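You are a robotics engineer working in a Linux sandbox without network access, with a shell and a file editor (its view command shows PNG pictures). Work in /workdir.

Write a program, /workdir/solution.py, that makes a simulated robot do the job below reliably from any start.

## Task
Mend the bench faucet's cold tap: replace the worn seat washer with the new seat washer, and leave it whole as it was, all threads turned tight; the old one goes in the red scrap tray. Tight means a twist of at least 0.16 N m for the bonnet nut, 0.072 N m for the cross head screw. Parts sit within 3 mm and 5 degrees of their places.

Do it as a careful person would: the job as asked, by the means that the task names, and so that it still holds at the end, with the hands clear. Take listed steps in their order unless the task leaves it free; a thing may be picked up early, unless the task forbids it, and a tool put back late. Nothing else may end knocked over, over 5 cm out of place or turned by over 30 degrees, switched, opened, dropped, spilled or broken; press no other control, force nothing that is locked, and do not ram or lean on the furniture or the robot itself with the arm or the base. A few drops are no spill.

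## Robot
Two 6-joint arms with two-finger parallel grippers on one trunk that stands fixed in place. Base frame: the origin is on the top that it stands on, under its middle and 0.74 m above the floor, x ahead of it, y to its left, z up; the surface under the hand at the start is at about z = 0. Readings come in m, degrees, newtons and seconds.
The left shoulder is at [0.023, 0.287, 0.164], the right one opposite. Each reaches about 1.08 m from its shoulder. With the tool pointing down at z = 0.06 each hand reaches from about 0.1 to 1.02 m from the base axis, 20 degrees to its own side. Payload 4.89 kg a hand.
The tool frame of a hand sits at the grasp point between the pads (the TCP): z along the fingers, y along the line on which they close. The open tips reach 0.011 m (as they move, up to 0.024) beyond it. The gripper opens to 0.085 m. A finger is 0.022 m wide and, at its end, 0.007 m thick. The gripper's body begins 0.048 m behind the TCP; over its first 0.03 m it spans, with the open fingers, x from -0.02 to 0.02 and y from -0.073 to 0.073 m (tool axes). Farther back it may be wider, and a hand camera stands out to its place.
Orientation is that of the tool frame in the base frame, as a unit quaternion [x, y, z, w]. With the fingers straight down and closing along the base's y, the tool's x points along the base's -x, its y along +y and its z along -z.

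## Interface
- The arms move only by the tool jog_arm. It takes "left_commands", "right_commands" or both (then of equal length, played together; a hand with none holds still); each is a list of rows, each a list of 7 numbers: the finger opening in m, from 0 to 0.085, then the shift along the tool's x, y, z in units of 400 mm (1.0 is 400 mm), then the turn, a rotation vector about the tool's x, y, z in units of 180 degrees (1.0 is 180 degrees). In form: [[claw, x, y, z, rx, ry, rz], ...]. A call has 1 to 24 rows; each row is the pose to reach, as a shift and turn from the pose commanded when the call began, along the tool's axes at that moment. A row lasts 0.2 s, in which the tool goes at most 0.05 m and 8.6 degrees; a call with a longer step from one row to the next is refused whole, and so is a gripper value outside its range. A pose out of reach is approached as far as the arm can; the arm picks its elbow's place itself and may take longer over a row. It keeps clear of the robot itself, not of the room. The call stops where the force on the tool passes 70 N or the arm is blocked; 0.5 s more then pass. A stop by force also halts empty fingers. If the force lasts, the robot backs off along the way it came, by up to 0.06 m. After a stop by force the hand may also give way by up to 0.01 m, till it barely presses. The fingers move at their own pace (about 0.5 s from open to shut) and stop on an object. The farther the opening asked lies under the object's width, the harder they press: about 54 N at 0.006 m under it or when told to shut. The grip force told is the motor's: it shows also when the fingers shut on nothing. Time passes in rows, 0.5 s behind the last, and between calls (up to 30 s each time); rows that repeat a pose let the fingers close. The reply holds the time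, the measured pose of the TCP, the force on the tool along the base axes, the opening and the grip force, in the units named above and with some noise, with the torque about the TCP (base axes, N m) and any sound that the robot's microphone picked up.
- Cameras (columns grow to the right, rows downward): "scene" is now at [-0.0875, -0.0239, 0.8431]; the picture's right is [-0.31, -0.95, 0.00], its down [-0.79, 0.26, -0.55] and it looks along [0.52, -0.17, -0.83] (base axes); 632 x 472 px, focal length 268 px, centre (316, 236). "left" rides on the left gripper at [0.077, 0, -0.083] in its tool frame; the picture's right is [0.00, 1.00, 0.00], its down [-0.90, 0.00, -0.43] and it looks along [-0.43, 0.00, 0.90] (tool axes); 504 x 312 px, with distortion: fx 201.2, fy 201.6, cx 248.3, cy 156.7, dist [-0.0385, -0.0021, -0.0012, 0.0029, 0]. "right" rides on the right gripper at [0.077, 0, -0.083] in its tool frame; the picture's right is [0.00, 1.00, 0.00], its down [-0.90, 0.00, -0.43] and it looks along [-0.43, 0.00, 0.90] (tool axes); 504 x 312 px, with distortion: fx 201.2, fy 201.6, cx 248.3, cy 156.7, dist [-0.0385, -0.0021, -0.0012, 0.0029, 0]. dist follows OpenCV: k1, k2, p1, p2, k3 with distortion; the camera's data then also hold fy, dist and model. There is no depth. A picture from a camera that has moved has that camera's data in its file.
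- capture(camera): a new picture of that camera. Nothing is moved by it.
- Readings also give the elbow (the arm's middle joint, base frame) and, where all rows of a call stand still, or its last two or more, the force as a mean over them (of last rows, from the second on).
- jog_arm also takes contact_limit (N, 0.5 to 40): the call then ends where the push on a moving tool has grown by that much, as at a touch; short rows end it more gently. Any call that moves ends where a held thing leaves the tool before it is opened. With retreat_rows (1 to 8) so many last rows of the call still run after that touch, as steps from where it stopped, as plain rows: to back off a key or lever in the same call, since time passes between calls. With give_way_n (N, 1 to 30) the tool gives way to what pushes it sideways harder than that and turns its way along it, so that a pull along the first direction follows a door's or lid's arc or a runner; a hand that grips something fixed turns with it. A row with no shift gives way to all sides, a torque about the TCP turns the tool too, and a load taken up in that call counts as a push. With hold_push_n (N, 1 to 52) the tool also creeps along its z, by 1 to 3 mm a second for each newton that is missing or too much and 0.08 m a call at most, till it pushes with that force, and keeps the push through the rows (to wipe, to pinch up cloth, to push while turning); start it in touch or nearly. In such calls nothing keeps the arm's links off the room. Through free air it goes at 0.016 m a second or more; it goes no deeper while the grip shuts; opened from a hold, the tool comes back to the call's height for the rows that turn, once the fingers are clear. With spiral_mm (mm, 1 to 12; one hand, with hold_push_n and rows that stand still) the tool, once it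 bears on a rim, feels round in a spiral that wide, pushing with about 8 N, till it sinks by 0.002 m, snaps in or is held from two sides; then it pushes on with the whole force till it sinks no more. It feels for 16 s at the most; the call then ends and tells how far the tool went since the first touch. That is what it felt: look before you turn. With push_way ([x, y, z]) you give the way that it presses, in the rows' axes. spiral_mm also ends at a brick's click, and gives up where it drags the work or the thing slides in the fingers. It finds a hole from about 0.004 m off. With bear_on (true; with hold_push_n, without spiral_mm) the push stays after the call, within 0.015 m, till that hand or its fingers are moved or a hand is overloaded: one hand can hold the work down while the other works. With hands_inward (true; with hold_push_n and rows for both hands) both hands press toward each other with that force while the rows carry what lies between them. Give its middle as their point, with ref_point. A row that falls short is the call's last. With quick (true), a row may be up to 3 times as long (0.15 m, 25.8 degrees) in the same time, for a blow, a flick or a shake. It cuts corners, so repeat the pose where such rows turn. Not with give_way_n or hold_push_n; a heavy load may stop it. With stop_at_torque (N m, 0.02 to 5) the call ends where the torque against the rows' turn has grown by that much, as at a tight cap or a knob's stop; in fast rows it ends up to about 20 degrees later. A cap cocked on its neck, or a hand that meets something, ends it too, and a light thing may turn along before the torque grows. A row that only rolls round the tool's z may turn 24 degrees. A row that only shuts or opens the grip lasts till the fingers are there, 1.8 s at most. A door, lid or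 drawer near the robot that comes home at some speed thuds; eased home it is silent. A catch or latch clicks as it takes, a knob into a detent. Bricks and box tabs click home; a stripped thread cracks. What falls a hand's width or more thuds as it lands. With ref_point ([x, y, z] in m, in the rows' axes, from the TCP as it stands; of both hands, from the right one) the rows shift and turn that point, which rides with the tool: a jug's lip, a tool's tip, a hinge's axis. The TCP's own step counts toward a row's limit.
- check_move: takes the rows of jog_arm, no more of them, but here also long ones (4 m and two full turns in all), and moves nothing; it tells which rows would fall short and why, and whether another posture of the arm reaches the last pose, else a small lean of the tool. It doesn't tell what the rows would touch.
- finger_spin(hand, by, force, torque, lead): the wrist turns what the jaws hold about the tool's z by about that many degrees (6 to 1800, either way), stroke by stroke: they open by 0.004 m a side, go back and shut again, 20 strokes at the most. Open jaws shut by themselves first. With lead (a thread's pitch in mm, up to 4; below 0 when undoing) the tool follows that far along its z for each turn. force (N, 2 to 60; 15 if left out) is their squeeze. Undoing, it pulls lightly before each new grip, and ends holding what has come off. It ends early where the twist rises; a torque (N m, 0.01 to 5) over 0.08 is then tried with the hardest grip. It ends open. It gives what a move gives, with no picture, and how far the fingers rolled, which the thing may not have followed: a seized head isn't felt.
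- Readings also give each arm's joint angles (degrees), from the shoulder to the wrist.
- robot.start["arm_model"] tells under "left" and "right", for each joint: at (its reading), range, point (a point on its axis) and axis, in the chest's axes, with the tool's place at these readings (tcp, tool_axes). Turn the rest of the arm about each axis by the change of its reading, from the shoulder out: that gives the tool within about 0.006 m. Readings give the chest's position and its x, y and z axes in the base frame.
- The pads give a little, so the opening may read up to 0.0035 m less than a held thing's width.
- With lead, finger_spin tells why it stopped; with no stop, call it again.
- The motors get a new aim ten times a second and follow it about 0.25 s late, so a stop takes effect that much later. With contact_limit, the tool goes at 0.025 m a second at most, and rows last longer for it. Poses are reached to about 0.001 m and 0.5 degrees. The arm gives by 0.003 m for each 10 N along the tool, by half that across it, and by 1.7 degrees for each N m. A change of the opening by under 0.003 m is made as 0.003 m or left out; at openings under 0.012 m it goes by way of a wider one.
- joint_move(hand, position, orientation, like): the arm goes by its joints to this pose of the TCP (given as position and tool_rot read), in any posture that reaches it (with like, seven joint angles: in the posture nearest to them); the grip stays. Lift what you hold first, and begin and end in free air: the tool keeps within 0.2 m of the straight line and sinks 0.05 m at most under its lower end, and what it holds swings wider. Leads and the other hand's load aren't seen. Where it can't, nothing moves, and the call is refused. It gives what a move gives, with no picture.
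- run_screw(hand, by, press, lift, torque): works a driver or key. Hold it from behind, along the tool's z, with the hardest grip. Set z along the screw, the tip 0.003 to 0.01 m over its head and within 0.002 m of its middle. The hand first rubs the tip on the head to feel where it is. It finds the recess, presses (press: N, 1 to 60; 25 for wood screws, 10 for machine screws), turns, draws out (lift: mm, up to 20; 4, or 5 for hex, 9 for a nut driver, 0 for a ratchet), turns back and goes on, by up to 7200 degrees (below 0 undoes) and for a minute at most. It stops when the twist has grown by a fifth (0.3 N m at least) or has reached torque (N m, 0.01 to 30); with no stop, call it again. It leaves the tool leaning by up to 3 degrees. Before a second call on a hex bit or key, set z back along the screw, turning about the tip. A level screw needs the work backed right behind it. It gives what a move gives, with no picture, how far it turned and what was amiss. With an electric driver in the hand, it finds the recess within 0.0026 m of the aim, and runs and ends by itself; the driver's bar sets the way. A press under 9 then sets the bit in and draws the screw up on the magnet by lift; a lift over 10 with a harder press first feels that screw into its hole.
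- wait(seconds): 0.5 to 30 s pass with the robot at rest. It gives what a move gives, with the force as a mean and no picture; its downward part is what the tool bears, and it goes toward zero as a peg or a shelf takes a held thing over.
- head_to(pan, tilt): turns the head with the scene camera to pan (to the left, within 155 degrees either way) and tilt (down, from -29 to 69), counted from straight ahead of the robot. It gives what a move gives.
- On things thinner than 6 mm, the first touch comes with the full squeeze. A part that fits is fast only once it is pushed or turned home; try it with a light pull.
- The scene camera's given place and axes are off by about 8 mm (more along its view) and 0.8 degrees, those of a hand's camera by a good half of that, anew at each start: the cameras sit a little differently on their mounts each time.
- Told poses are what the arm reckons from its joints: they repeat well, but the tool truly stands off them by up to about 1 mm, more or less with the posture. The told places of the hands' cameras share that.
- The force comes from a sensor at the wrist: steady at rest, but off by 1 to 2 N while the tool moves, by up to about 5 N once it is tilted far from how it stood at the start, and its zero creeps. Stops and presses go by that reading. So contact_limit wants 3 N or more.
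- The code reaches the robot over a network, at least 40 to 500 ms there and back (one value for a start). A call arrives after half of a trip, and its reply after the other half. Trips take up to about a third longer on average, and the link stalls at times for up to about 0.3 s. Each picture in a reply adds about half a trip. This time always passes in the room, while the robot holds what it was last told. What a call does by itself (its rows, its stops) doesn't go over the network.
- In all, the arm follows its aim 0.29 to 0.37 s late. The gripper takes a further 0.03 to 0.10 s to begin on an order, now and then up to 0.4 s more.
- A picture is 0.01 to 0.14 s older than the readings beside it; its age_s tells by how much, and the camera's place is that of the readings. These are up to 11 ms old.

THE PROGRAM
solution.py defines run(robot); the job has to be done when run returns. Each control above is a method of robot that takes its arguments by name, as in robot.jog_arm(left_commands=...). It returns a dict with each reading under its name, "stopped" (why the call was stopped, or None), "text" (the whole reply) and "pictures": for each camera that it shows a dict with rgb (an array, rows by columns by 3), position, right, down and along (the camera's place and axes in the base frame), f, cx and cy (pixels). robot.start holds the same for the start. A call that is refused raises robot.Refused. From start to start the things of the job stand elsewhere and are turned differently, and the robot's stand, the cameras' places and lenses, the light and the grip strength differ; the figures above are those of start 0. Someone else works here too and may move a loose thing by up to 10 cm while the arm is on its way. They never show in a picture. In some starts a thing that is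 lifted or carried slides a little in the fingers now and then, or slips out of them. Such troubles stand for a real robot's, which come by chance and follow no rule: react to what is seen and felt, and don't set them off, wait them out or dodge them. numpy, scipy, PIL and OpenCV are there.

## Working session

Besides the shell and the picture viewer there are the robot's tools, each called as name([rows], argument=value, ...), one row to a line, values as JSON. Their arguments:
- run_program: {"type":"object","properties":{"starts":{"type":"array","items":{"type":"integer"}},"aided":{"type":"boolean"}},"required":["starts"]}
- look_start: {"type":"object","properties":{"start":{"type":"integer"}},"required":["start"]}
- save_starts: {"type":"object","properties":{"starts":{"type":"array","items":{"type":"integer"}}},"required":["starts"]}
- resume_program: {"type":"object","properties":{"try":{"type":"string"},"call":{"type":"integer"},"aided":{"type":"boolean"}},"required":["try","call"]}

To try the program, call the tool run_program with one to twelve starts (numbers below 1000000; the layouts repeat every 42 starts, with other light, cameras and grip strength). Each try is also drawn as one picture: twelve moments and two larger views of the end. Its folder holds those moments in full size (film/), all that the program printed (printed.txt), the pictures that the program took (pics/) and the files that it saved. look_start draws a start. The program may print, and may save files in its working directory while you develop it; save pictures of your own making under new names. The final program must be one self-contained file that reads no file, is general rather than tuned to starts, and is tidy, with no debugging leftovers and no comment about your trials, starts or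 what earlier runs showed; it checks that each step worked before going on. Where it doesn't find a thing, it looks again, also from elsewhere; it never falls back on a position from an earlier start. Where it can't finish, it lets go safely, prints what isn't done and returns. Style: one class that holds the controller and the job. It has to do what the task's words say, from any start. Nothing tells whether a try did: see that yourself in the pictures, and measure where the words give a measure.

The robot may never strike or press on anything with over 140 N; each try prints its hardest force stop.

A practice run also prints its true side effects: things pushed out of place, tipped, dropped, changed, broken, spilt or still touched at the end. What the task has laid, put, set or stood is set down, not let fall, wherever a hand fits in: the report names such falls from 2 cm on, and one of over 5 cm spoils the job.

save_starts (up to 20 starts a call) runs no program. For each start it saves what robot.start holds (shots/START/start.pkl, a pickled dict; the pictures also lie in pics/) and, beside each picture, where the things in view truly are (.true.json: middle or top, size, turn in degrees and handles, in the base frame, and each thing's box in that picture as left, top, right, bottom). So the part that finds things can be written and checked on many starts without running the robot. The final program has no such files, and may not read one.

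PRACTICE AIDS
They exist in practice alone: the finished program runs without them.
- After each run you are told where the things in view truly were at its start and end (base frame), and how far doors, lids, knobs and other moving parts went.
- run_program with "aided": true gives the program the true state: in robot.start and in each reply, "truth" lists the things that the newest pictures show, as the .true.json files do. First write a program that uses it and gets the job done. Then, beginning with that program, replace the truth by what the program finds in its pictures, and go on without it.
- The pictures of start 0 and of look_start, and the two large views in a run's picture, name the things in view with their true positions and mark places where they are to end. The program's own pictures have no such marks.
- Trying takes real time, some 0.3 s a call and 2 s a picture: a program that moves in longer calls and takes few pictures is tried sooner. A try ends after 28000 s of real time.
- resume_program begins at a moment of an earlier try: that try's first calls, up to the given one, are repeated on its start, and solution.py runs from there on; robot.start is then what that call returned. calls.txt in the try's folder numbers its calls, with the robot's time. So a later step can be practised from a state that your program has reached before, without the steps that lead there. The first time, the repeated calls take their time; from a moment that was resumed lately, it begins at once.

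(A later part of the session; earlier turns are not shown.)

run_program(starts=[0,3,4,7,11,15,20,21,24,27,29,30], aided=true)

```text
start 0: the program ran to its end; ended at 56 s after 34 calls; force stops 0; side effects: none; picture: runs/034_start0/film.png
truly, at the start (base frame, m): bench faucet middle [0.255, 0.044, 0.077], turned -82.0 degrees; fluted cold handle middle [0.291, -0.002, 0.116], turned -82.0 degrees; blue button cap middle [0.291, -0.002, 0.144], turned -82.0 degrees; scrap top [0.316, -0.243, 0.004], turned -65.0 degrees; faucet leaflet middle [0.616, -0.011, 0.133], turned -86.0 degrees; short cross screwdriver middle [0.389, 0.34, 0.086], turned -87.0 degrees; red scrap tray middle [0.316, -0.243, 0.011], turned -65.0 degrees; faucet parts board middle [0.327, 0.357, 0.03], turned -87.0 degrees
truly, at the end (base frame, m): bench faucet middle [0.255, 0.044, 0.077], turned -82.0 degrees; new seat washer middle [0.196, 0.218, 0.007], turned 3.0 degrees; fluted cold handle middle [0.291, -0.002, 0.116], turned -82.0 degrees; blue button cap middle [0.291, -0.002, 0.144], turned -82.0 degrees; scrap top [0.316, -0.243, 0.004], turned -65.0 degrees; faucet parts board middle [0.327, 0.357, 0.03], turned -87.0 degrees; red shop towel middle [0.323, -0.524, 0.018], its own corners [[0.279, -0.515, 0.001], [0.243, -0.582, 0.015], [0.361, -0.673, 0.003], [0.341, -0.397, 0.001]], 33% lying open
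== call 23 t 28 done: survey the bench worker left tap-true [ 0.1 -0.2]
   !! 30 left hand out of reach, approached as far as the arm can: row 7 (row 7: the arm would meet the robot's body; short by 0.004 m and 0.0 degrees)
Stopped: the left arm fell short of its aim. Not done: lay the new washer ready; find the cold tap's axis; take off the cap; undo the screw and take off the handle; take off the bonnet nut; pull the cartridge; put the worn washer in the scrap tray; fit the new washer; fit the cartridge; fit and tighten the bonnet nut; fit the handle; tighten the screw; fit the cap; clear the hand.

start 3: the program ran to its end; ended at 1088 s after 526 calls; force stops 0; side effects: none; picture: runs/034_start3/film.png
truly, at the start (base frame, m): bench faucet middle [0.232, -0.174, 0.077], turned -128.0 degrees; fluted cold handle middle [0.224, -0.231, 0.116], turned -128.0 degrees; blue button cap middle [0.224, -0.231, 0.144], turned -128.0 degrees; faucet leaflet middle [0.525, -0.143, 0.133], turned -90.0 degrees; short cross screwdriver middle [0.32, 0.138, 0.086], turned -89.0 degrees
truly, at the end (base frame, m): bench faucet middle [0.232, -0.173, 0.077], turned -129.0 degrees; new seat washer middle [0.223, -0.231, 0.096], turned -164.0 degrees; fluted cold handle middle [0.223, -0.231, 0.116], turned -129.0 degrees; blue button cap middle [0.223, -0.231, 0.144], turned -129.0 degrees; worn seat washer middle [0.215, -0.446, 0.01], turned -146.0 degrees; scrap top [0.213, -0.446, 0.004], turned -88.0 degrees; faucet leaflet middle [0.525, -0.143, 0.133], turned -90.0 degrees
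== call 27 t 37 done: survey the bench worker right tap-true [-0.4 -0.6]
== call 71 t 124 done: lay the new washer ready 
== call 89 t 158 done: find the cold tap's axis worker right tap-true [-0.6 -0.2]
== call 107 t 188 done: take off the cap 
== call 203 t 414 done: undo the screw and take off the handle tip [  3.8   0.6 107.3]
== call 244 t 511 done: take off the bonnet nut worker right tap-true [nan nan]
== call 262 t 550 done: pull the cartridge 
== call 282 t 590 done: put the worn washer in the scrap tray 
   standing new washer -0.9
== call 313 t 646 done: fit the new washer 
   standing cartridge -0.1
== call 342 t 697 done: fit the cartridge 
   standing bonnet nut 0.2
== call 401 t 808 done: fit and tighten the bonnet nut worker right tap-true [ 0.  -0.2]
   standing handle 0.4
== call 422 t 847 done: fit the handle 
== call 501 t 1042 done: tighten the screw tip [  4.5   0.  107.4]
   standing blue cap -0.1
== call 524 t 1084 done: fit the cap 
== call 526 t 1088 done: clear the hand 
The cold tap has its new washer and is whole again.

start 4: the program ran to its end; ended at 1026 s after 519 calls; force stops 0; side effects: none; picture: runs/034_start4/film.png
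truly, at the start (base frame, m): bench faucet middle [0.301, 0.018, 0.077], turned -114.0 degrees; new seat washer middle [0.24, 0.387, 0.015], turned 81.0 degrees; fluted cold handle middle [0.308, -0.04, 0.116], turned -114.0 degrees; blue button cap middle [0.308, -0.04, 0.144], turned -114.0 degrees; scrap top [0.31, -0.283, 0.004], turned -103.0 degrees; faucet leaflet middle [0.616, 0.075, 0.133], turned -90.0 degrees; short cross screwdriver middle [0.376, 0.357, 0.086], turned -80.0 degrees; red scrap tray middle [0.31, -0.283, 0.011], turned -103.0 degrees
truly, at the end (base frame, m): bench faucet middle [0.301, 0.018, 0.077], turned -114.0 degrees; fluted cold handle middle [0.308, -0.04, 0.116], turned -114.0 degrees; blue button cap middle [0.308, -0.04, 0.144], turned -114.0 degrees; scrap top [0.307, -0.283, 0.004], turned -101.0 degrees; short cross screwdriver middle [0.373, 0.357, 0.086], turned -81.0 degrees; faucet parts board middle [0.309, 0.365, 0.03], turned -80.0 degrees; red shop towel middle [0.323, -0.524, 0.018], its own corners [[0.279, -0.515, 0.001], [0.243, -0.582, 0.015], [0.361, -0.673, 0.003], [0.341, -0.397, 0.001]], 33% lying open
== call 23 t 28 done: survey the bench worker left tap-true [-1.7  1.3]
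== call 61 t 96 done: lay the new washer ready 
== call 80 t 128 done: find the cold tap's axis worker left tap-true [-0.5  1.1]
== call 95 t 153 done: take off the cap 
== call 197 t 393 done: undo the screw and take off the handle tip [  4.4   0.6 107.7]
== call 239 t 480 done: take off the bonnet nut worker left tap-true [nan nan]
== call 256 t 516 done: pull the cartridge 
== call 278 t 560 done: put the worn washer in the scrap tray 
   standing new washer -0.8
== call 311 t 616 done: fit the new washer 
   standing cartridge -0.2
== call 336 t 657 done: fit the cartridge 
   standing bonnet nut 0.1
== call 393 t 758 done: fit and tighten the bonnet nut worker left tap-true [0.2 1. ]
   standing handle 0.3
== call 414 t 796 done: fit the handle 
== call 494 t 980 done: tighten the screw tip [  4.9  -0.1 107.3]
   standing blue cap -0.1
== call 517 t 1021 done: fit the cap 
== call 519 t 1026 done: clear the hand 
The cold tap has its new washer and is whole again.

start 7: the program ran to its end; ended at 602 s after 316 calls; force stops 0; side effects: none; picture: runs/034_start7/film.png
truly, at the start (base frame, m): bench faucet middle [0.289, -0.122, 0.077], turned -63.0 degrees; new seat washer middle [0.218, 0.09, 0.015], turned 100.0 degrees; fluted cold handle middle [0.338, -0.154, 0.116], turned -63.0 degrees; blue button cap middle [0.338, -0.154, 0.144], turned -63.0 degrees; scrap top [0.339, -0.388, 0.004], turned -73.0 degrees; red shop towel middle [0.323, -0.674, 0.018], its own corners [[0.279, -0.665, 0.001], [0.243, -0.732, 0.015], [0.362, -0.822, 0.003], [0.341, -0.547, 0.001]], 33% lying open; red scrap tray middle [0.339, -0.388, 0.011], turned -73.0 degrees; faucet leaflet middle [0.61, -0.012, 0.133], turned -85.0 degrees;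 short cross screwdriver middle [0.358, 0.215, 0.086], turned -81.0 degrees
truly, at the end (base frame, m): bench faucet middle [0.289, -0.122, 0.077], turned -63.0 degrees; new seat washer middle [0.338, -0.154, 0.096], turned -2.0 degrees; fluted cold handle middle [0.421, -0.29, 0.024], turned -64.0 degrees; blue button cap middle [0.44, -0.05, 0.007], turned -63.0 degrees; cold stem cartridge middle [0.337, -0.154, 0.114], turned -64.0 degrees; bonnet nut middle [0.478, -0.183, 0.013], turned 56.0 degrees; red scrap tray middle [0.339, -0.388, 0.011], turned -73.0 degrees; faucet leaflet middle [0.61, -0.012, 0.133], turned -85.0 degrees; red shop towel middle [0.323, -0.674, 0.018], its own corners [[0.279, -0.665, 0.001], [0.243, -0.732, 0.015], [0.362, -0.822, 0.003], [0.341, -0.547, 0.001]], 33% lying open
== call 20 t 27 done: survey the bench worker left tap-true [-0.5 -0.5]
== call 37 t 56 done: lay the new washer ready 
== call 55 t 89 done: find the cold tap's axis worker left tap-true [-0.9 -0.6]
== call 70 t 114 done: take off the cap 
== call 163 t 301 done: undo the screw and take off the handle tip [  2.2   0.2 108.1]
== call 205 t 392 done: take off the bonnet nut worker left tap-true [nan nan]
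== call 223 t 429 done: pull the cartridge 
== call 245 t 475 done: put the worn washer in the scrap tray 
   standing new washer -0.1
== call 277 t 529 done: fit the new washer 
   standing cartridge 0.9
== call 304 t 574 done: fit the cartridge 
Stopped: the bonnet nut is not where it was put. Not done: fit and tighten the bonnet nut; fit the handle; tighten the screw; fit the cap; clear the hand.

start 11: the program ran to its end; ended at 95 s after 51 calls; force stops 0; side effects: none; picture: runs/034_start11/film.png
truly, at the start (base frame, m): bench faucet middle [0.205, -0.166, 0.077], turned -78.0 degrees; fluted cold handle middle [0.244, -0.21, 0.116], turned -78.0 degrees; blue button cap middle [0.244, -0.21, 0.144], turned -78.0 degrees; scrap top [0.244, -0.456, 0.004], turned -108.0 degrees; faucet leaflet middle [0.515, -0.215, 0.133], turned -90.0 degrees; short cross screwdriver middle [0.324, 0.135, 0.086], turned -90.0 degrees; red scrap tray middle [0.244, -0.456, 0.011], turned -108.0 degrees; red shop towel middle [0.223, -0.724, 0.018], its own corners [[0.179, -0.715, 0.001], [0.144, -0.782, 0.015], [0.262, -0.872, 0.003], [0.241, -0.597, 0.001]], 33% lying open
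truly, at the end (base frame, m): bench faucet middle [0.205, -0.166, 0.077], turned -78.0 degrees; new seat washer middle [0.297, -0.347, 0.006], turned 128.0 degrees; fluted cold handle middle [0.244, -0.21, 0.116], turned -78.0 degrees; blue button cap middle [0.244, -0.21, 0.144], turned -78.0 degrees; scrap top [0.244, -0.456, 0.004], turned -108.0 degrees; red scrap tray middle [0.244, -0.456, 0.011], turned -108.0 degrees; faucet leaflet middle [0.515, -0.215, 0.133], turned -90.0 degrees; red shop towel middle [0.223, -0.724, 0.018], its own corners [[0.179, -0.715, 0.001], [0.144, -0.782, 0.015], [0.262, -0.872, 0.003], [0.241, -0.597, 0.001]], 33% lying open
== call 26 t 38 done: survey the bench worker right tap-true [-0.5 -0.6]
   !! 47 right hand out of reach, approached as far as the arm can: row 7 (row 7: the arm would meet the robot's body; short by 0.004 m and 0.0 degrees)
Stopped: the right arm fell short of its aim. Not done: lay the new washer ready; find the cold tap's axis; take off the cap; undo the screw and take off the handle; take off the bonnet nut; pull the cartridge; put the worn washer in the scrap tray; fit the new washer; fit the cartridge; fit and tighten the bonnet nut; fit the handle; tighten the screw; fit the cap; clear the hand.

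start 15: the program ran to its end; ended at 78 s after 49 calls; force stops 0; side effects: none; picture: runs/034_start15/film.png
truly, at the start (base frame, m): bench faucet middle [0.2, -0.015, 0.077], turned -83.0 degrees; fluted cold handle middle [0.235, -0.062, 0.116], turned -83.0 degrees; blue button cap middle [0.235, -0.062, 0.144], turned -83.0 degrees; scrap top [0.245, -0.288, 0.004], turned -114.0 degrees; faucet leaflet middle [0.581, -0.002, 0.133], turned -90.0 degrees; short cross screwdriver middle [0.361, 0.291, 0.086], turned -90.0 degrees; red shop towel middle [0.273, -0.574, 0.018], its own corners [[0.229, -0.565, 0.001], [0.193, -0.632, 0.015], [0.312, -0.722, 0.003], [0.291, -0.447, 0.001]], 33% lying open
truly, at the end (base frame, m): bench faucet middle [0.2, -0.015, 0.077], turned -83.0 degrees; new seat washer middle [0.139, 0.242, 0.006], turned -107.0 degrees; fluted cold handle middle [0.235, -0.062, 0.116], turned -83.0 degrees; blue button cap middle [0.235, -0.062, 0.144], turned -83.0 degrees; scrap top [0.245, -0.288, 0.004], turned -114.0 degrees; faucet parts board middle [0.3, 0.31, 0.03], turned -90.0 degrees; red shop towel middle [0.273, -0.574, 0.018], its own corners [[0.229, -0.565, 0.001], [0.193, -0.632, 0.015], [0.312, -0.722, 0.003], [0.291, -0.447, 0.001]], 33% lying open
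== call 23 t 30 done: survey the bench worker left tap-true [-0.7 -2.1]
Stopped: the left arm has no clear way. Not done: lay the new washer ready; find the cold tap's axis; take off the cap; undo the screw and take off the handle; take off the bonnet nut; pull the cartridge; put the worn washer in the scrap tray; fit the new washer; fit the cartridge; fit and tighten the bonnet nut; fit the handle; tighten the screw; fit the cap; clear the hand.

start 20: the program ran to its end; ended at 1019 s after 526 calls; force stops 0; side effects: none; picture: runs/034_start20/film.png
truly, at the start (base frame, m): bench faucet middle [0.371, -0.133, 0.077], turned -86.0 degrees; fluted cold handle middle [0.404, -0.181, 0.116], turned -86.0 degrees; blue button cap middle [0.404, -0.181, 0.144], turned -86.0 degrees; scrap top [0.329, -0.427, 0.004], turned -99.0 degrees; short cross screwdriver middle [0.41, 0.143, 0.086], turned -92.0 degrees; faucet leaflet middle [0.632, -0.15, 0.133], turned -90.0 degrees; red shop towel middle [0.323, -0.724, 0.018], its own corners [[0.279, -0.715, 0.001], [0.244, -0.782, 0.015], [0.362, -0.872, 0.003], [0.341, -0.597, 0.001]], 33% lying open; faucet parts board middle [0.349, 0.164, 0.03], turned -92.0 degrees
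truly, at the end (base frame, m): bench faucet middle [0.371, -0.133, 0.077], turned -86.0 degrees; new seat washer middle [0.403, -0.181, 0.096], turned 175.0 degrees; fluted cold handle middle [0.403, -0.182, 0.116], turned -87.0 degrees; blue button cap middle [0.403, -0.182, 0.144], turned -87.0 degrees; worn seat washer middle [0.328, -0.425, 0.01], turned 150.0 degrees; scrap top [0.329, -0.427, 0.004], turned -99.0 degrees; red scrap tray middle [0.329, -0.427, 0.011], turned -99.0 degrees; faucet leaflet middle [0.632, -0.15, 0.133], turned -90.0 degrees
== call 20 t 27 done: survey the bench worker right tap-true [-1.   0.4]
== call 53 t 84 done: lay the new washer ready 
== call 76 t 124 done: find the cold tap's axis worker right tap-true [-0.8  0.4]
== call 91 t 150 done: take off the cap 
== call 193 t 375 done: undo the screw and take off the handle tip [  3.    0.4 107.6]
== call 236 t 466 done: take off the bonnet nut worker right tap-true [nan nan]
== call 254 t 501 done: pull the cartridge 
== call 272 t 537 done: put the worn washer in the scrap tray 
   standing new washer -1.5
== call 305 t 591 done: fit the new washer 
   standing cartridge -0.6
== call 329 t 632 done: fit the cartridge 
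   standing bonnet nut -0.3
== call 383 t 729 done: fit and tighten the bonnet nut worker right tap-true [-58.3 198.8]
   standing handle 0.0
== call 404 t 766 done: fit the handle 
== call 490 t 960 done: tighten the screw tip [  4.4  -0.1 108. ]
   standing blue cap -0.5
== call 524 t 1015 done: fit the cap 
== call 526 t 1019 done: clear the hand 
The cold tap has its new washer and is whole again.

start 21: the program ran to its end; ended at 14 s after 10 calls; force stops 0; side effects: none; picture: runs/034_start21/film.png
truly, at the start (base frame, m): bench faucet middle [0.26, 0.196, 0.077], turned -52.0 degrees; new seat washer middle [0.188, 0.442, 0.015], turned 172.0 degrees; fluted cold handle middle [0.314, 0.174, 0.116], turned -52.0 degrees; blue button cap middle [0.314, 0.174, 0.144], turned -52.0 degrees; scrap top [0.253, -0.083, 0.004], turned -120.0 degrees; faucet leaflet middle [0.576, 0.221, 0.133], turned -91.0 degrees; short cross screwdriver middle [0.363, 0.529, 0.086], turned -94.0 degrees; red scrap tray middle [0.253, -0.083, 0.011], turned -120.0 degrees
truly, at the end (base frame, m): bench faucet middle [0.26, 0.196, 0.077], turned -52.0 degrees; new seat washer middle [0.188, 0.442, 0.015], turned 172.0 degrees; fluted cold handle middle [0.314, 0.174, 0.116], turned -52.0 degrees; blue button cap middle [0.314, 0.174, 0.144], turned -52.0 degrees; scrap top [0.253, -0.083, 0.004], turned -120.0 degrees; faucet leaflet middle [0.576, 0.221, 0.133], turned -91.0 degrees; red scrap tray middle [0.253, -0.083, 0.011], turned -120.0 degrees; short cross screwdriver middle [0.363, 0.529, 0.086], turned -94.0 degrees
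Stopped: no hand can reach the new washer. Not done: survey the bench; lay the new washer ready; find the cold tap's axis; take off the cap; undo the screw and take off the handle; take off the bonnet nut; pull the cartridge; put the worn washer in the scrap tray; fit the new washer; fit the cartridge; fit and tighten the bonnet nut; fit the handle; tighten the screw; fit the cap; clear the hand.

start 24: the program ran to its end; ended at 1198 s after 541 calls; force stops 0; side effects: none; picture: runs/034_start24/film.png
truly, at the start (base frame, m): bench faucet middle [0.305, -0.181, 0.077], turned -81.0 degrees; fluted cold handle middle [0.342, -0.226, 0.116], turned -81.0 degrees; blue button cap middle [0.342, -0.226, 0.144], turned -81.0 degrees; scrap top [0.304, -0.472, 0.004], turned -96.0 degrees; short cross screwdriver middle [0.394, 0.147, 0.086], turned -101.0 degrees; faucet leaflet middle [0.625, -0.16, 0.133], turned -90.0 degrees; red shop towel middle [0.323, -0.724, 0.018], its own corners [[0.279, -0.715, 0.001], [0.244, -0.782, 0.015], [0.362, -0.872, 0.003], [0.341, -0.597, 0.001]], 33% lying open
truly, at the end (base frame, m): bench faucet middle [0.305, -0.181, 0.077], turned -81.0 degrees; new seat washer middle [0.342, -0.227, 0.096], turned -50.0 degrees; fluted cold handle middle [0.342, -0.226, 0.116], turned -82.0 degrees; blue button cap middle [0.342, -0.226, 0.144], turned -65.0 degrees; worn seat washer middle [0.307, -0.442, 0.01], turned 142.0 degrees; scrap top [0.304, -0.472, 0.004], turned -96.0 degrees; faucet leaflet middle [0.625, -0.16, 0.133], turned -90.0 degrees
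== call 20 t 34 done: survey the bench worker right tap-true [-0.3  0.2]
== call 76 t 161 done: lay the new washer ready 
== call 94 t 198 done: find the cold tap's axis worker right tap-true [-0.2 -0.1]
== call 109 t 229 done: take off the cap 
== call 212 t 473 done: undo the screw and take off the handle tip [  0.7   0.6 112.2]
== call 256 t 583 done: take off the bonnet nut worker right tap-true [nan nan]
== call 271 t 620 done: pull the cartridge 
== call 290 t 664 done: put the worn washer in the scrap tray 
   standing new washer -1.2
== call 325 t 734 done: fit the new washer 
   standing cartridge -0.2
== call 349 t 782 done: fit the cartridge 
   standing bonnet nut 0.1
== call 406 t 902 done: fit and tighten the bonnet nut worker right tap-true [-0.3  0.5]
   standing handle 0.4
== call 427 t 946 done: fit the handle 
== call 514 t 1142 done: tighten the screw tip [ -0.6   0.  111.2]
   standing blue cap 0.0
== call 539 t 1193 done: fit the cap 
== call 541 t 1198 done: clear the hand 
The cold tap has its new washer and is whole again.

start 27: the program ran to its end; ended at 555 s after 279 calls; force stops 0; side effects: none; picture: runs/034_start27/film.png
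truly, at the start (base frame, m): bench faucet middle [0.243, -0.137, 0.077], turned -104.0 degrees; fluted cold handle middle [0.259, -0.193, 0.116], turned -104.0 degrees; blue button cap middle [0.259, -0.193, 0.144], turned -104.0 degrees; scrap top [0.299, -0.386, 0.004], turned -63.0 degrees; faucet leaflet middle [0.578, -0.2, 0.133], turned -89.0 degrees; short cross screwdriver middle [0.366, 0.13, 0.086], turned -89.0 degrees; red shop towel middle [0.273, -0.674, 0.018], its own corners [[0.229, -0.665, 0.001], [0.193, -0.732, 0.015], [0.312, -0.822, 0.003], [0.291, -0.547, 0.001]], 33% lying open; faucet parts board middle [0.304, 0.148, 0.03], turned -89.0 degrees; red scrap tray middle [0.299, -0.386, 0.011], turned -63.0 degrees
truly, at the end (base frame, m): bench faucet middle [0.243, -0.137, 0.077], turned -104.0 degrees; new seat washer middle [0.13, -0.16, 0.006], turned -90.0 degrees; fluted cold handle middle [0.37, -0.29, 0.024], turned -104.0 degrees; blue button cap middle [0.389, -0.22, 0.007], turned -104.0 degrees; cold stem cartridge middle [0.42, -0.43, 0.021], turned -104.0 degrees; bonnet nut middle [0.39, -0.36, 0.013], turned 16.0 degrees; cross head screw middle [0.37, -0.29, 0.042], turned 22.0 degrees; worn seat washer middle [0.37, -0.48, 0.006], turned 175.0 degrees; scrap top [0.299, -0.386, 0.004], turned -63.0 degrees; red scrap tray middle [0.299, -0.386, 0.011], turned -63.0 degrees; red shop towel middle [0.273, -0.674, 0.018], its own corners [[0.229, -0.665, 0.001], [0.193, -0.732, 0.015], [0.312, -0.822, 0.003], [0.291, -0.547, 0.001]], 33% lying open; faucet leaflet middle [0.578, -0.2, 0.133], turned -89.0 degrees
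== call 23 t 31 done: survey the bench worker right tap-true [-0.5 -0. ]
== call 69 t 110 done: lay the new washer ready 
== call 87 t 143 done: find the cold tap's axis worker right tap-true [0.2 0.1]
== call 102 t 168 done: take off the cap 
== call 196 t 367 done: undo the screw and take off the handle tip [  2.3   0.3 107.7]
== call 237 t 461 done: take off the bonnet nut worker right tap-true [nan nan]
== call 252 t 494 done: pull the cartridge 
   !! 267 right hand out of reach, approached as far as the arm can: row 6 (row 6: the arm would meet the robot's body; short by 0.003 m and 0.0 degrees)
Stopped: the right arm fell short of its aim. Not done: put the worn washer in the scrap tray; fit the new washer; fit the cartridge; fit and tighten the bonnet nut; fit the handle; tighten the screw; fit the cap; clear the hand.

start 29: the program ran to its end; ended at 525 s after 225 calls; force stops 0; side effects: none; picture: runs/034_start29/film.png
truly, at the start (base frame, m): bench faucet middle [0.242, -0.075, 0.077], turned -64.0 degrees; fluted cold handle middle [0.291, -0.108, 0.116], turned -64.0 degrees; blue button cap middle [0.291, -0.108, 0.144], turned -64.0 degrees; scrap top [0.336, -0.357, 0.004], turned -74.0 degrees; faucet leaflet middle [0.614, -0.058, 0.133], turned -94.0 degrees; red shop towel middle [0.323, -0.624, 0.018], its own corners [[0.279, -0.615, 0.001], [0.243, -0.682, 0.015], [0.362, -0.772, 0.003], [0.341, -0.497, 0.001]], 33% lying open; short cross screwdriver middle [0.422, 0.288, 0.086], turned -91.0 degrees; red scrap tray middle [0.336, -0.357, 0.011], turned -74.0 degrees
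truly, at the end (base frame, m): bench faucet middle [0.242, -0.075, 0.077], turned -64.0 degrees; new seat washer middle [0.368, 0.064, 0.006], turned 157.0 degrees; fluted cold handle middle [0.496, -0.15, 0.02], turned -6.0 degrees; blue button cap middle [0.41, -0.05, 0.007], turned -64.0 degrees; bonnet nut middle [0.291, -0.108, 0.099], turned -64.0 degrees; scrap top [0.336, -0.357, 0.004], turned -74.0 degrees; red scrap tray middle [0.336, -0.357, 0.011], turned -74.0 degrees; faucet leaflet middle [0.614, -0.058, 0.133], turned -94.0 degrees; red shop towel middle [0.323, -0.624, 0.018], its own corners [[0.279, -0.615, 0.001], [0.243, -0.682, 0.015], [0.362, -0.772, 0.003], [0.341, -0.497, 0.001]], 33% lying open
== call 20 t 36 done: survey the bench worker left tap-true [-0.1 -0. ]
== call 84 t 189 done: lay the new washer ready 
== call 104 t 232 done: find the cold tap's axis worker left tap-true [-0.7  0.3]
== call 119 t 264 done: take off the cap 
   !! 223 stopped in row 5 (left hand): the held thing left the tool; the commanded pose is now the measured one
Stopped: the handle has left the fingers. Not done: undo the screw and take off the handle; take off the bonnet nut; pull the cartridge; put the worn washer in the scrap tray; fit the new washer; fit the cartridge; fit and tighten the bonnet nut; fit the handle; tighten the screw; fit the cap; clear the hand.

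start 30: the program ran to its end; ended at 580 s after 273 calls; force stops 0; side effects: none; picture: runs/034_start30/film.png
truly, at the start (base frame, m): bench faucet middle [0.31, -0.191, 0.077], turned -91.0 degrees; fluted cold handle middle [0.339, -0.242, 0.116], turned -91.0 degrees; blue button cap middle [0.339, -0.242, 0.144], turned -91.0 degrees; scrap top [0.3, -0.419, 0.004], turned -106.0 degrees; short cross screwdriver middle [0.32, 0.122, 0.086], turned -88.0 degrees; faucet leaflet middle [0.573, -0.146, 0.133], turned -87.0 degrees
truly, at the end (base frame, m): bench faucet middle [0.31, -0.191, 0.077], turned -91.0 degrees; new seat washer middle [0.412, -0.389, 0.006], turned 12.0 degrees; fluted cold handle middle [0.391, -0.46, 0.024], turned -86.0 degrees; blue button cap middle [0.132, -0.179, 0.007], turned -91.0 degrees; cold stem cartridge middle [0.451, -0.501, 0.021], turned -91.0 degrees; bonnet nut middle [0.471, -0.43, 0.013], turned 29.0 degrees; cross head screw middle [0.391, -0.46, 0.042], turned 100.0 degrees; worn seat washer middle [0.361, -0.53, 0.006], turned 166.0 degrees; scrap top [0.3, -0.419, 0.004], turned -106.0 degrees; red scrap tray middle [0.3, -0.419, 0.011], turned -106.0 degrees; red shop towel middle [0.273, -0.724, 0.018], its own corners [[0.229, -0.715, 0.001], [0.194, -0.782, 0.015], [0.312, -0.872, 0.003], [0.291, -0.597, 0.001]], 33% lying open
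== call 20 t 28 done: survey the bench worker right tap-true [-0.7 -0.1]
== call 55 t 91 done: lay the new washer ready 
== call 75 t 126 done: find the cold tap's axis worker right tap-true [-0.2 -0.4]
   !! 88 right hand out of reach, approached as far as the arm can: row 8 (row 8: the arm would meet the robot's body; short by 0.003 m and 0.0 degrees)
== call 90 t 152 done: take off the cap 
== call 190 t 388 done: undo the screw and take off the handle tip [  4.3   0.2 109.9]
== call 231 t 484 done: take off the bonnet nut worker right tap-true [nan nan]
== call 246 t 517 done: pull the cartridge 
   !! 261 right hand out of reach, approached as far as the arm can: row 6 (row 6: the arm would meet the robot's body; short by 0.004 m and 0.0 degrees)
Stopped: the right arm fell short of its aim. Not done: put the worn washer in the scrap tray; fit the new washer; fit the cartridge; fit and tighten the bonnet nut; fit the handle; tighten the screw; fit the cap; clear the hand.
```

```bash
cd /workdir && for s in 0 11 27 30; do echo "--- $s"; grep -n -B4 -A1 '!!' runs/034_start$s/x_log.txt | cut -c1-190; done; echo; grep -H "~moved\|SLID" runs/034_start*/x_log.txt | cut -c1-200
```

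```text
--- 0
28- 27 capture snap<grip_washer<take_washer<lay_washer_ready
29- 28   39.9 l   195.5   218.1   85.6  -90.2  -0.1 F   0.8  -0.2  -0.1 Tz  0.01 g 29.7  0N set_fingers<open_for<grip_washer<take_washer<lay_washer_read  
30- 29   41.0 l   197.3   213.3   50.8  -90.2   0.0 F   2.1  -0.4   1.1 Tz  0.00 g 29.7  0N move<settle<grip_washer<take_washer<lay_washer_ready  
31- 30   43.1 l   197.3   213.2   29.3  -89.6   0.0 F   1.4   0.0   1.4 Tz  0.02 g 29.7  0N feel<grip_washer<take_washer<lay_washer_ready  
32:   !! 30 left hand out of reach, approached as far as the arm can: row 7 (row 7: the arm would meet the robot's body; short by 0.004 m and 0.0 degrees)
33- 31   44.8 l   197.3   213.2   29.2  -89.6   0.0 F   1.5   0.1   1.3 Tz  0.00 g 41.7  0N set_fingers<let_go_safely  
--- 11
46- 44 capture snap<grip_washer<take_washer<lay_washer_ready
47- 45   77.9 r   299.5  -349.5   86.0  129.9   0.0 F  -0.2  -0.1   0.6 Tz  0.01 g 29.5  0N set_fingers<open_for<grip_washer<take_washer<lay_washer_read  
48- 46   79.1 r   297.2  -346.7   50.8  129.9   0.0 F   0.1  -0.1   0.1 Tz  0.03 g 29.5  0N move<settle<grip_washer<take_washer<lay_washer_ready  
49- 47   81.3 r   297.2  -346.8   29.7  129.9  -0.0 F   0.1  -0.3   0.4 Tz  0.02 g 29.5  0N feel<grip_washer<take_washer<lay_washer_ready  
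50:   !! 47 right hand out of reach, approached as far as the arm can: row 7 (row 7: the arm would meet the robot's body; short by 0.004 m and 0.0 degrees)
51- 48   83.2 r   297.2  -346.8   29.7  129.9  -0.0 F   0.1  -0.1   0.6 Tz  0.01 g 41.6  0N set_fingers<let_go_safely  
--- 27
277-265 capture snap<scrap_worn_washer
278-266  521.3 r   299.0  -385.1   57.8   -5.3  -0.0 F   0.0   0.0   0.0 Tz -0.01 g 11.5 27N move<travel<set_down<scrap_worn_washer  
279-   ~held 266 worn seat washer [ 0.   0.1 22.8] tilt 1 
280-267  523.3 r   298.8  -386.1   37.8   -5.3  -0.0 F   0.5   0.2   0.8 Tz -0.01 g 11.5 27N feel<set_down<scrap_worn_washer  
281:   !! 267 right hand out of reach, approached as far as the arm can: row 6 (row 6: the arm would meet the robot's body; short by 0.003 m and 0.0 degrees)
282-268  524.8 r   299.0  -385.8   40.5   -5.3  -0.1 F  -0.6  -0.1   0.3 Tz -0.02 g 11.5 27N pull_free<let_go_safely  
--- 30
90- 85  142.6 r   338.0  -242.2  214.1   89.0   0.0 F  -0.2  -0.7   0.2 Tz -0.02 g 21.8 25N move<travel<set_down<park<take_off  
91- 86  144.7 r   130.1  -180.7  213.5   89.0   0.0 F   0.1  -0.5   0.4 Tz  0.00 g 21.8 25N move<travel<set_down<park<take_off  
92- 87  146.4 r   130.2  -180.1   53.8   89.0  -0.2 F   0.1  -0.7   0.5 Tz  0.01 g 21.8 25N move<travel<set_down<park<take_off  
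93- 88  148.8 r   130.5  -179.7   29.2   89.0  -0.2 F  -0.7  -0.7   1.0 Tz  0.01 g 21.8 26N feel<set_down<park<take_off  STOP
94:   !! 88 right hand out of reach, approached as far as the arm can: row 8 (row 8: the arm would meet the robot's body; short by 0.003 m and 0.0 degrees)
95- 89  150.5 r   130.5  -179.7   29.2   89.0  -0.2 F  -1.1  -0.6   0.6 Tz  0.00 g 36.7  0N set_fingers<open_for<set_down<park<take_off  
--
274-259 capture snap<scrap_worn_washer
275-260  545.7 r   299.0  -417.0   57.6  -13.2   0.2 F  -0.4  -0.7  -0.2 Tz  0.02 g 12.1 23N move<travel<set_down<scrap_worn_washer  
276-   ~held 260 worn seat washer [-0.1 -0.1 22.6] tilt 2 
277-261  547.7 r   298.7  -416.8   37.9  -13.2   0.3 F  -0.1  -1.1  -0.1 Tz  0.03 g 12.1 23N feel<set_down<scrap_worn_washer  
278:   !! 261 right hand out of reach, approached as far as the arm can: row 6 (row 6: the arm would meet the robot's body; short by 0.004 m and 0.0 degrees)
279-262  549.2 r   298.8  -417.1   41.0  -13.2   0.2 F  -0.2  -1.1  -1.0 Tz  0.01 g 12.1 24N pull_free<let_go_safely  

runs/034_start20/x_log.txt:   ~moved 392 cross head screw [0.27, -0.281, 0.042] -> [0.27, -0.28, 0.071] yaw -167.0 -167.0 tilt 1
runs/034_start20/x_log.txt:   ~moved 393 cross head screw [0.27, -0.28, 0.071] -> [0.271, -0.281, 0.227] yaw -167.0 -167.0 tilt 0
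runs/034_start20/x_log.txt:   ~moved 394 cross head screw [0.271, -0.281, 0.227] -> [0.403, -0.182, 0.227] yaw -167.0 -166.0 tilt 0
runs/034_start20/x_log.txt:   ~moved 395 cross head screw [0.403, -0.182, 0.227] -> [0.403, -0.182, 0.185] yaw -166.0 -166.0 tilt 0
runs/034_start20/x_log.txt:   ~moved 396 cross head screw [0.403, -0.182, 0.185] -> [0.403, -0.182, 0.138] yaw -166.0 -167.0 tilt 0
runs/034_start20/x_log.txt:   ~held 507 blue button cap [ 1.3 -0.4 22. ] tilt 3 (SLID)
runs/034_start20/x_log.txt:   ~held 515 blue button cap [ 1.3  0.2 21.3] tilt 0 (SLID)
runs/034_start24/x_log.txt:   ~held 54 new seat washer [-6.4 -0.  19.3] tilt 27 (SLID)
runs/034_start24/x_log.txt:   ~held 135 short cross screwdriver [ 1.   0.5 43.6] tilt 0 (SLID)
runs/034_start24/x_log.txt:   ~held 286 worn seat washer [ 0.4 -0.4 21.8] tilt 0 (SLID)
runs/034_start24/x_log.txt:   ~held 339 cold stem cartridge [-0.2 -0.7  8.4] tilt 1 (SLID)
runs/034_start24/x_log.txt:   ~held 459 short cross screwdriver [ 1.8  0.3 41.9] tilt 2 (SLID)
runs/034_start29/x_log.txt:   ~held 61 new seat washer [-7.4  0.1 18.3] tilt 28 (SLID)
runs/034_start29/x_log.txt:   ~held 134 short cross screwdriver [ 2.8 -0.1 42.6] tilt 3 (SLID)
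runs/034_start29/x_log.txt:   ~held 135 short cross screwdriver [ 2.1 -0.2 44.2] tilt 0 (SLID)
runs/034_start29/x_log.txt:   ~moved 223 fluted cold handle [0.29, -0.107, 0.209] -> [0.42, -0.167, 0.022] yaw -64.0 125.0 tilt 88
runs/034_start29/x_log.txt:   ~moved 224 fluted cold handle [0.42, -0.167, 0.022] -> [0.496, -0.15, 0.02] yaw 125.0 -6.0 tilt 90
runs/034_start3/x_log.txt:   ~held 278 worn seat washer [-0.1 -0.7 22.2] tilt 24 (SLID)
runs/034_start3/x_log.txt:   ~moved 410 cross head screw [0.31, -0.4, 0.042] -> [0.309, -0.399, 0.071] yaw -16.0 -16.0 tilt 0
runs/034_start3/x_log.txt:   ~moved 411 cross head screw [0.309, -0.399, 0.071] -> [0.31, -0.4, 0.226] yaw -16.0 -16.0 tilt 0
runs/034_start3/x_log.txt:   ~moved 412 cross head screw [0.31, -0.4, 0.226] -> [0.223, -0.232, 0.226] yaw -16.0 -16.0 tilt 0
runs/034_start3/x_log.txt:   ~moved 413 cross head screw [0.223, -0.232, 0.226] -> [0.223, -0.232, 0.184] yaw -16.0 -16.0 tilt 0
runs/034_start3/x_log.txt:   ~moved 414 cross head screw [0.223, -0.232, 0.184] -> [0.223, -0.231, 0.138] yaw -16.0 -16.0 tilt 0
runs/034_start30/x_log.txt:   ~held 113 short cross screwdriver [ 3.4 -0.1 38.5] tilt 2 (SLID)
runs/034_start30/x_log.txt:   ~held 117 short cross screwdriver [ 3.4  0.2 41.7] tilt 2 (SLID)
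runs/034_start30/x_log.txt:   ~held 167 short cross screwdriver [ 1.6  0.8 41.4] tilt 1 (SLID)
runs/034_start4/x_log.txt:   ~held 155 short cross screwdriver [ 2.5  1.3 38.3] tilt 2 (SLID)
runs/034_start4/x_log.txt:   ~held 162 short cross screwdriver [ 2.6 -0.6 39. ] tilt 2 (SLID)
runs/034_start4/x_log.txt:   ~held 349 bonnet nut [ 0.3  0.8 19.8] tilt 0 (SLID)
runs/034_start4/x_log.txt:   ~held 360 bonnet nut [-1.3  0.7 19.2] tilt 0 (SLID)
runs/034_start4/x_log.txt:   ~held 367 bonnet nut [-0.9  0.5 19.2] tilt 0 (SLID)
runs/034_start4/x_log.txt:   ~held 381 bonnet nut [ 0.2 -1.2 19.5] tilt 0 (SLID)
runs/034_start4/x_log.txt:   ~moved 402 cross head screw [0.18, -0.141, 0.042] -> [0.18, -0.141, 0.072] yaw 40.0 40.0 tilt 0
runs/034_start4/x_log.txt:   ~moved 403 cross head screw [0.18, -0.141, 0.072] -> [0.18, -0.141, 0.226] yaw 40.0 40.0 tilt 0
runs/034_start4/x_log.txt:   ~moved 404 cross head screw [0.18, -0.141, 0.226] -> [0.308, -0.04, 0.227] yaw 40.0 40.0 tilt 0
runs/034_start4/x_log.txt:   ~moved 405 cross head screw [0.308, -0.04, 0.227] -> [0.308, -0.04, 0.185] yaw 40.0 39.0 tilt 0
runs/034_start4/x_log.txt:   ~moved 406 cross head screw [0.308, -0.04, 0.185] -> [0.307, -0.04, 0.138] yaw 39.0 39.0 tilt 0
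runs/034_start4/x_log.txt:   ~held 438 short cross screwdriver [ 1.8  1.  37.8] tilt 3 (SLID)
runs/034_start4/x_log.txt:   ~held 440 short cross screwdriver [ 1.4 -1.3 38.6] tilt 2 (SLID)
runs/034_start4/x_log.txt:   ~held 441 short cross screwdriver [ 3.2  0.4 38.7] tilt 2 (SLID)
runs/034_start4/x_log.txt:   ~held 445 short cross screwdriver [ 1.1  1.  38.2] tilt 3 (SLID)
runs/034_start4/x_log.txt:   ~held 449 short cross screwdriver [ 3.1 -0.  38.1] tilt 3 (SLID)
runs/034_start4/x_log.txt:   ~held 450 short cross screwdriver [ 1.2  1.  38.5] tilt 3 (SLID)
runs/034_start4/x_log.txt:   ~held 452 short cross screwdriver [ 3.   0.3 38.8] tilt 2 (SLID)
runs/034_start4/x_log.txt:   ~held 456 short cross screwdriver [ 1.2  0.9 38.4] tilt 2 (SLID)
runs/034_start4/x_log.txt:   ~held 462 short cross screwdriver [ 3.3  0.2 37.9] tilt 2 (SLID)
runs/034_start4/x_log.txt:   ~held 466 short cross screwdriver [ 1.7  1.3 38.4] tilt 3 (SLID)
runs/034_start4/x_log.txt:   ~held 467 short cross screwdriver [ 3.3  0.2 37.6] tilt 3 (SLID)
runs/034_start4/x_log.txt:   ~held 471 short cross screwdriver [ 1.2  1.  37.9] tilt 2 (SLID)
runs/034_start4/x_log.txt:   ~held 473 short cross screwdriver [ 3.4  0.3 38.4] tilt 3 (SLID)
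runs/034_start4/x_log.txt:   ~held 476 short cross screwdriver [ 1.2  0.9 37.7] tilt 2 (SLID)
runs/034_start4/x_log.txt:   ~held 479 short cross screwdriver [ 2.7 -0.3 38.6] tilt 2 (SLID)
runs/034_start7/x_log.txt:   ~held 241 worn seat washer [-0.8  0.2 21.9] tilt 24 (SLID)
```

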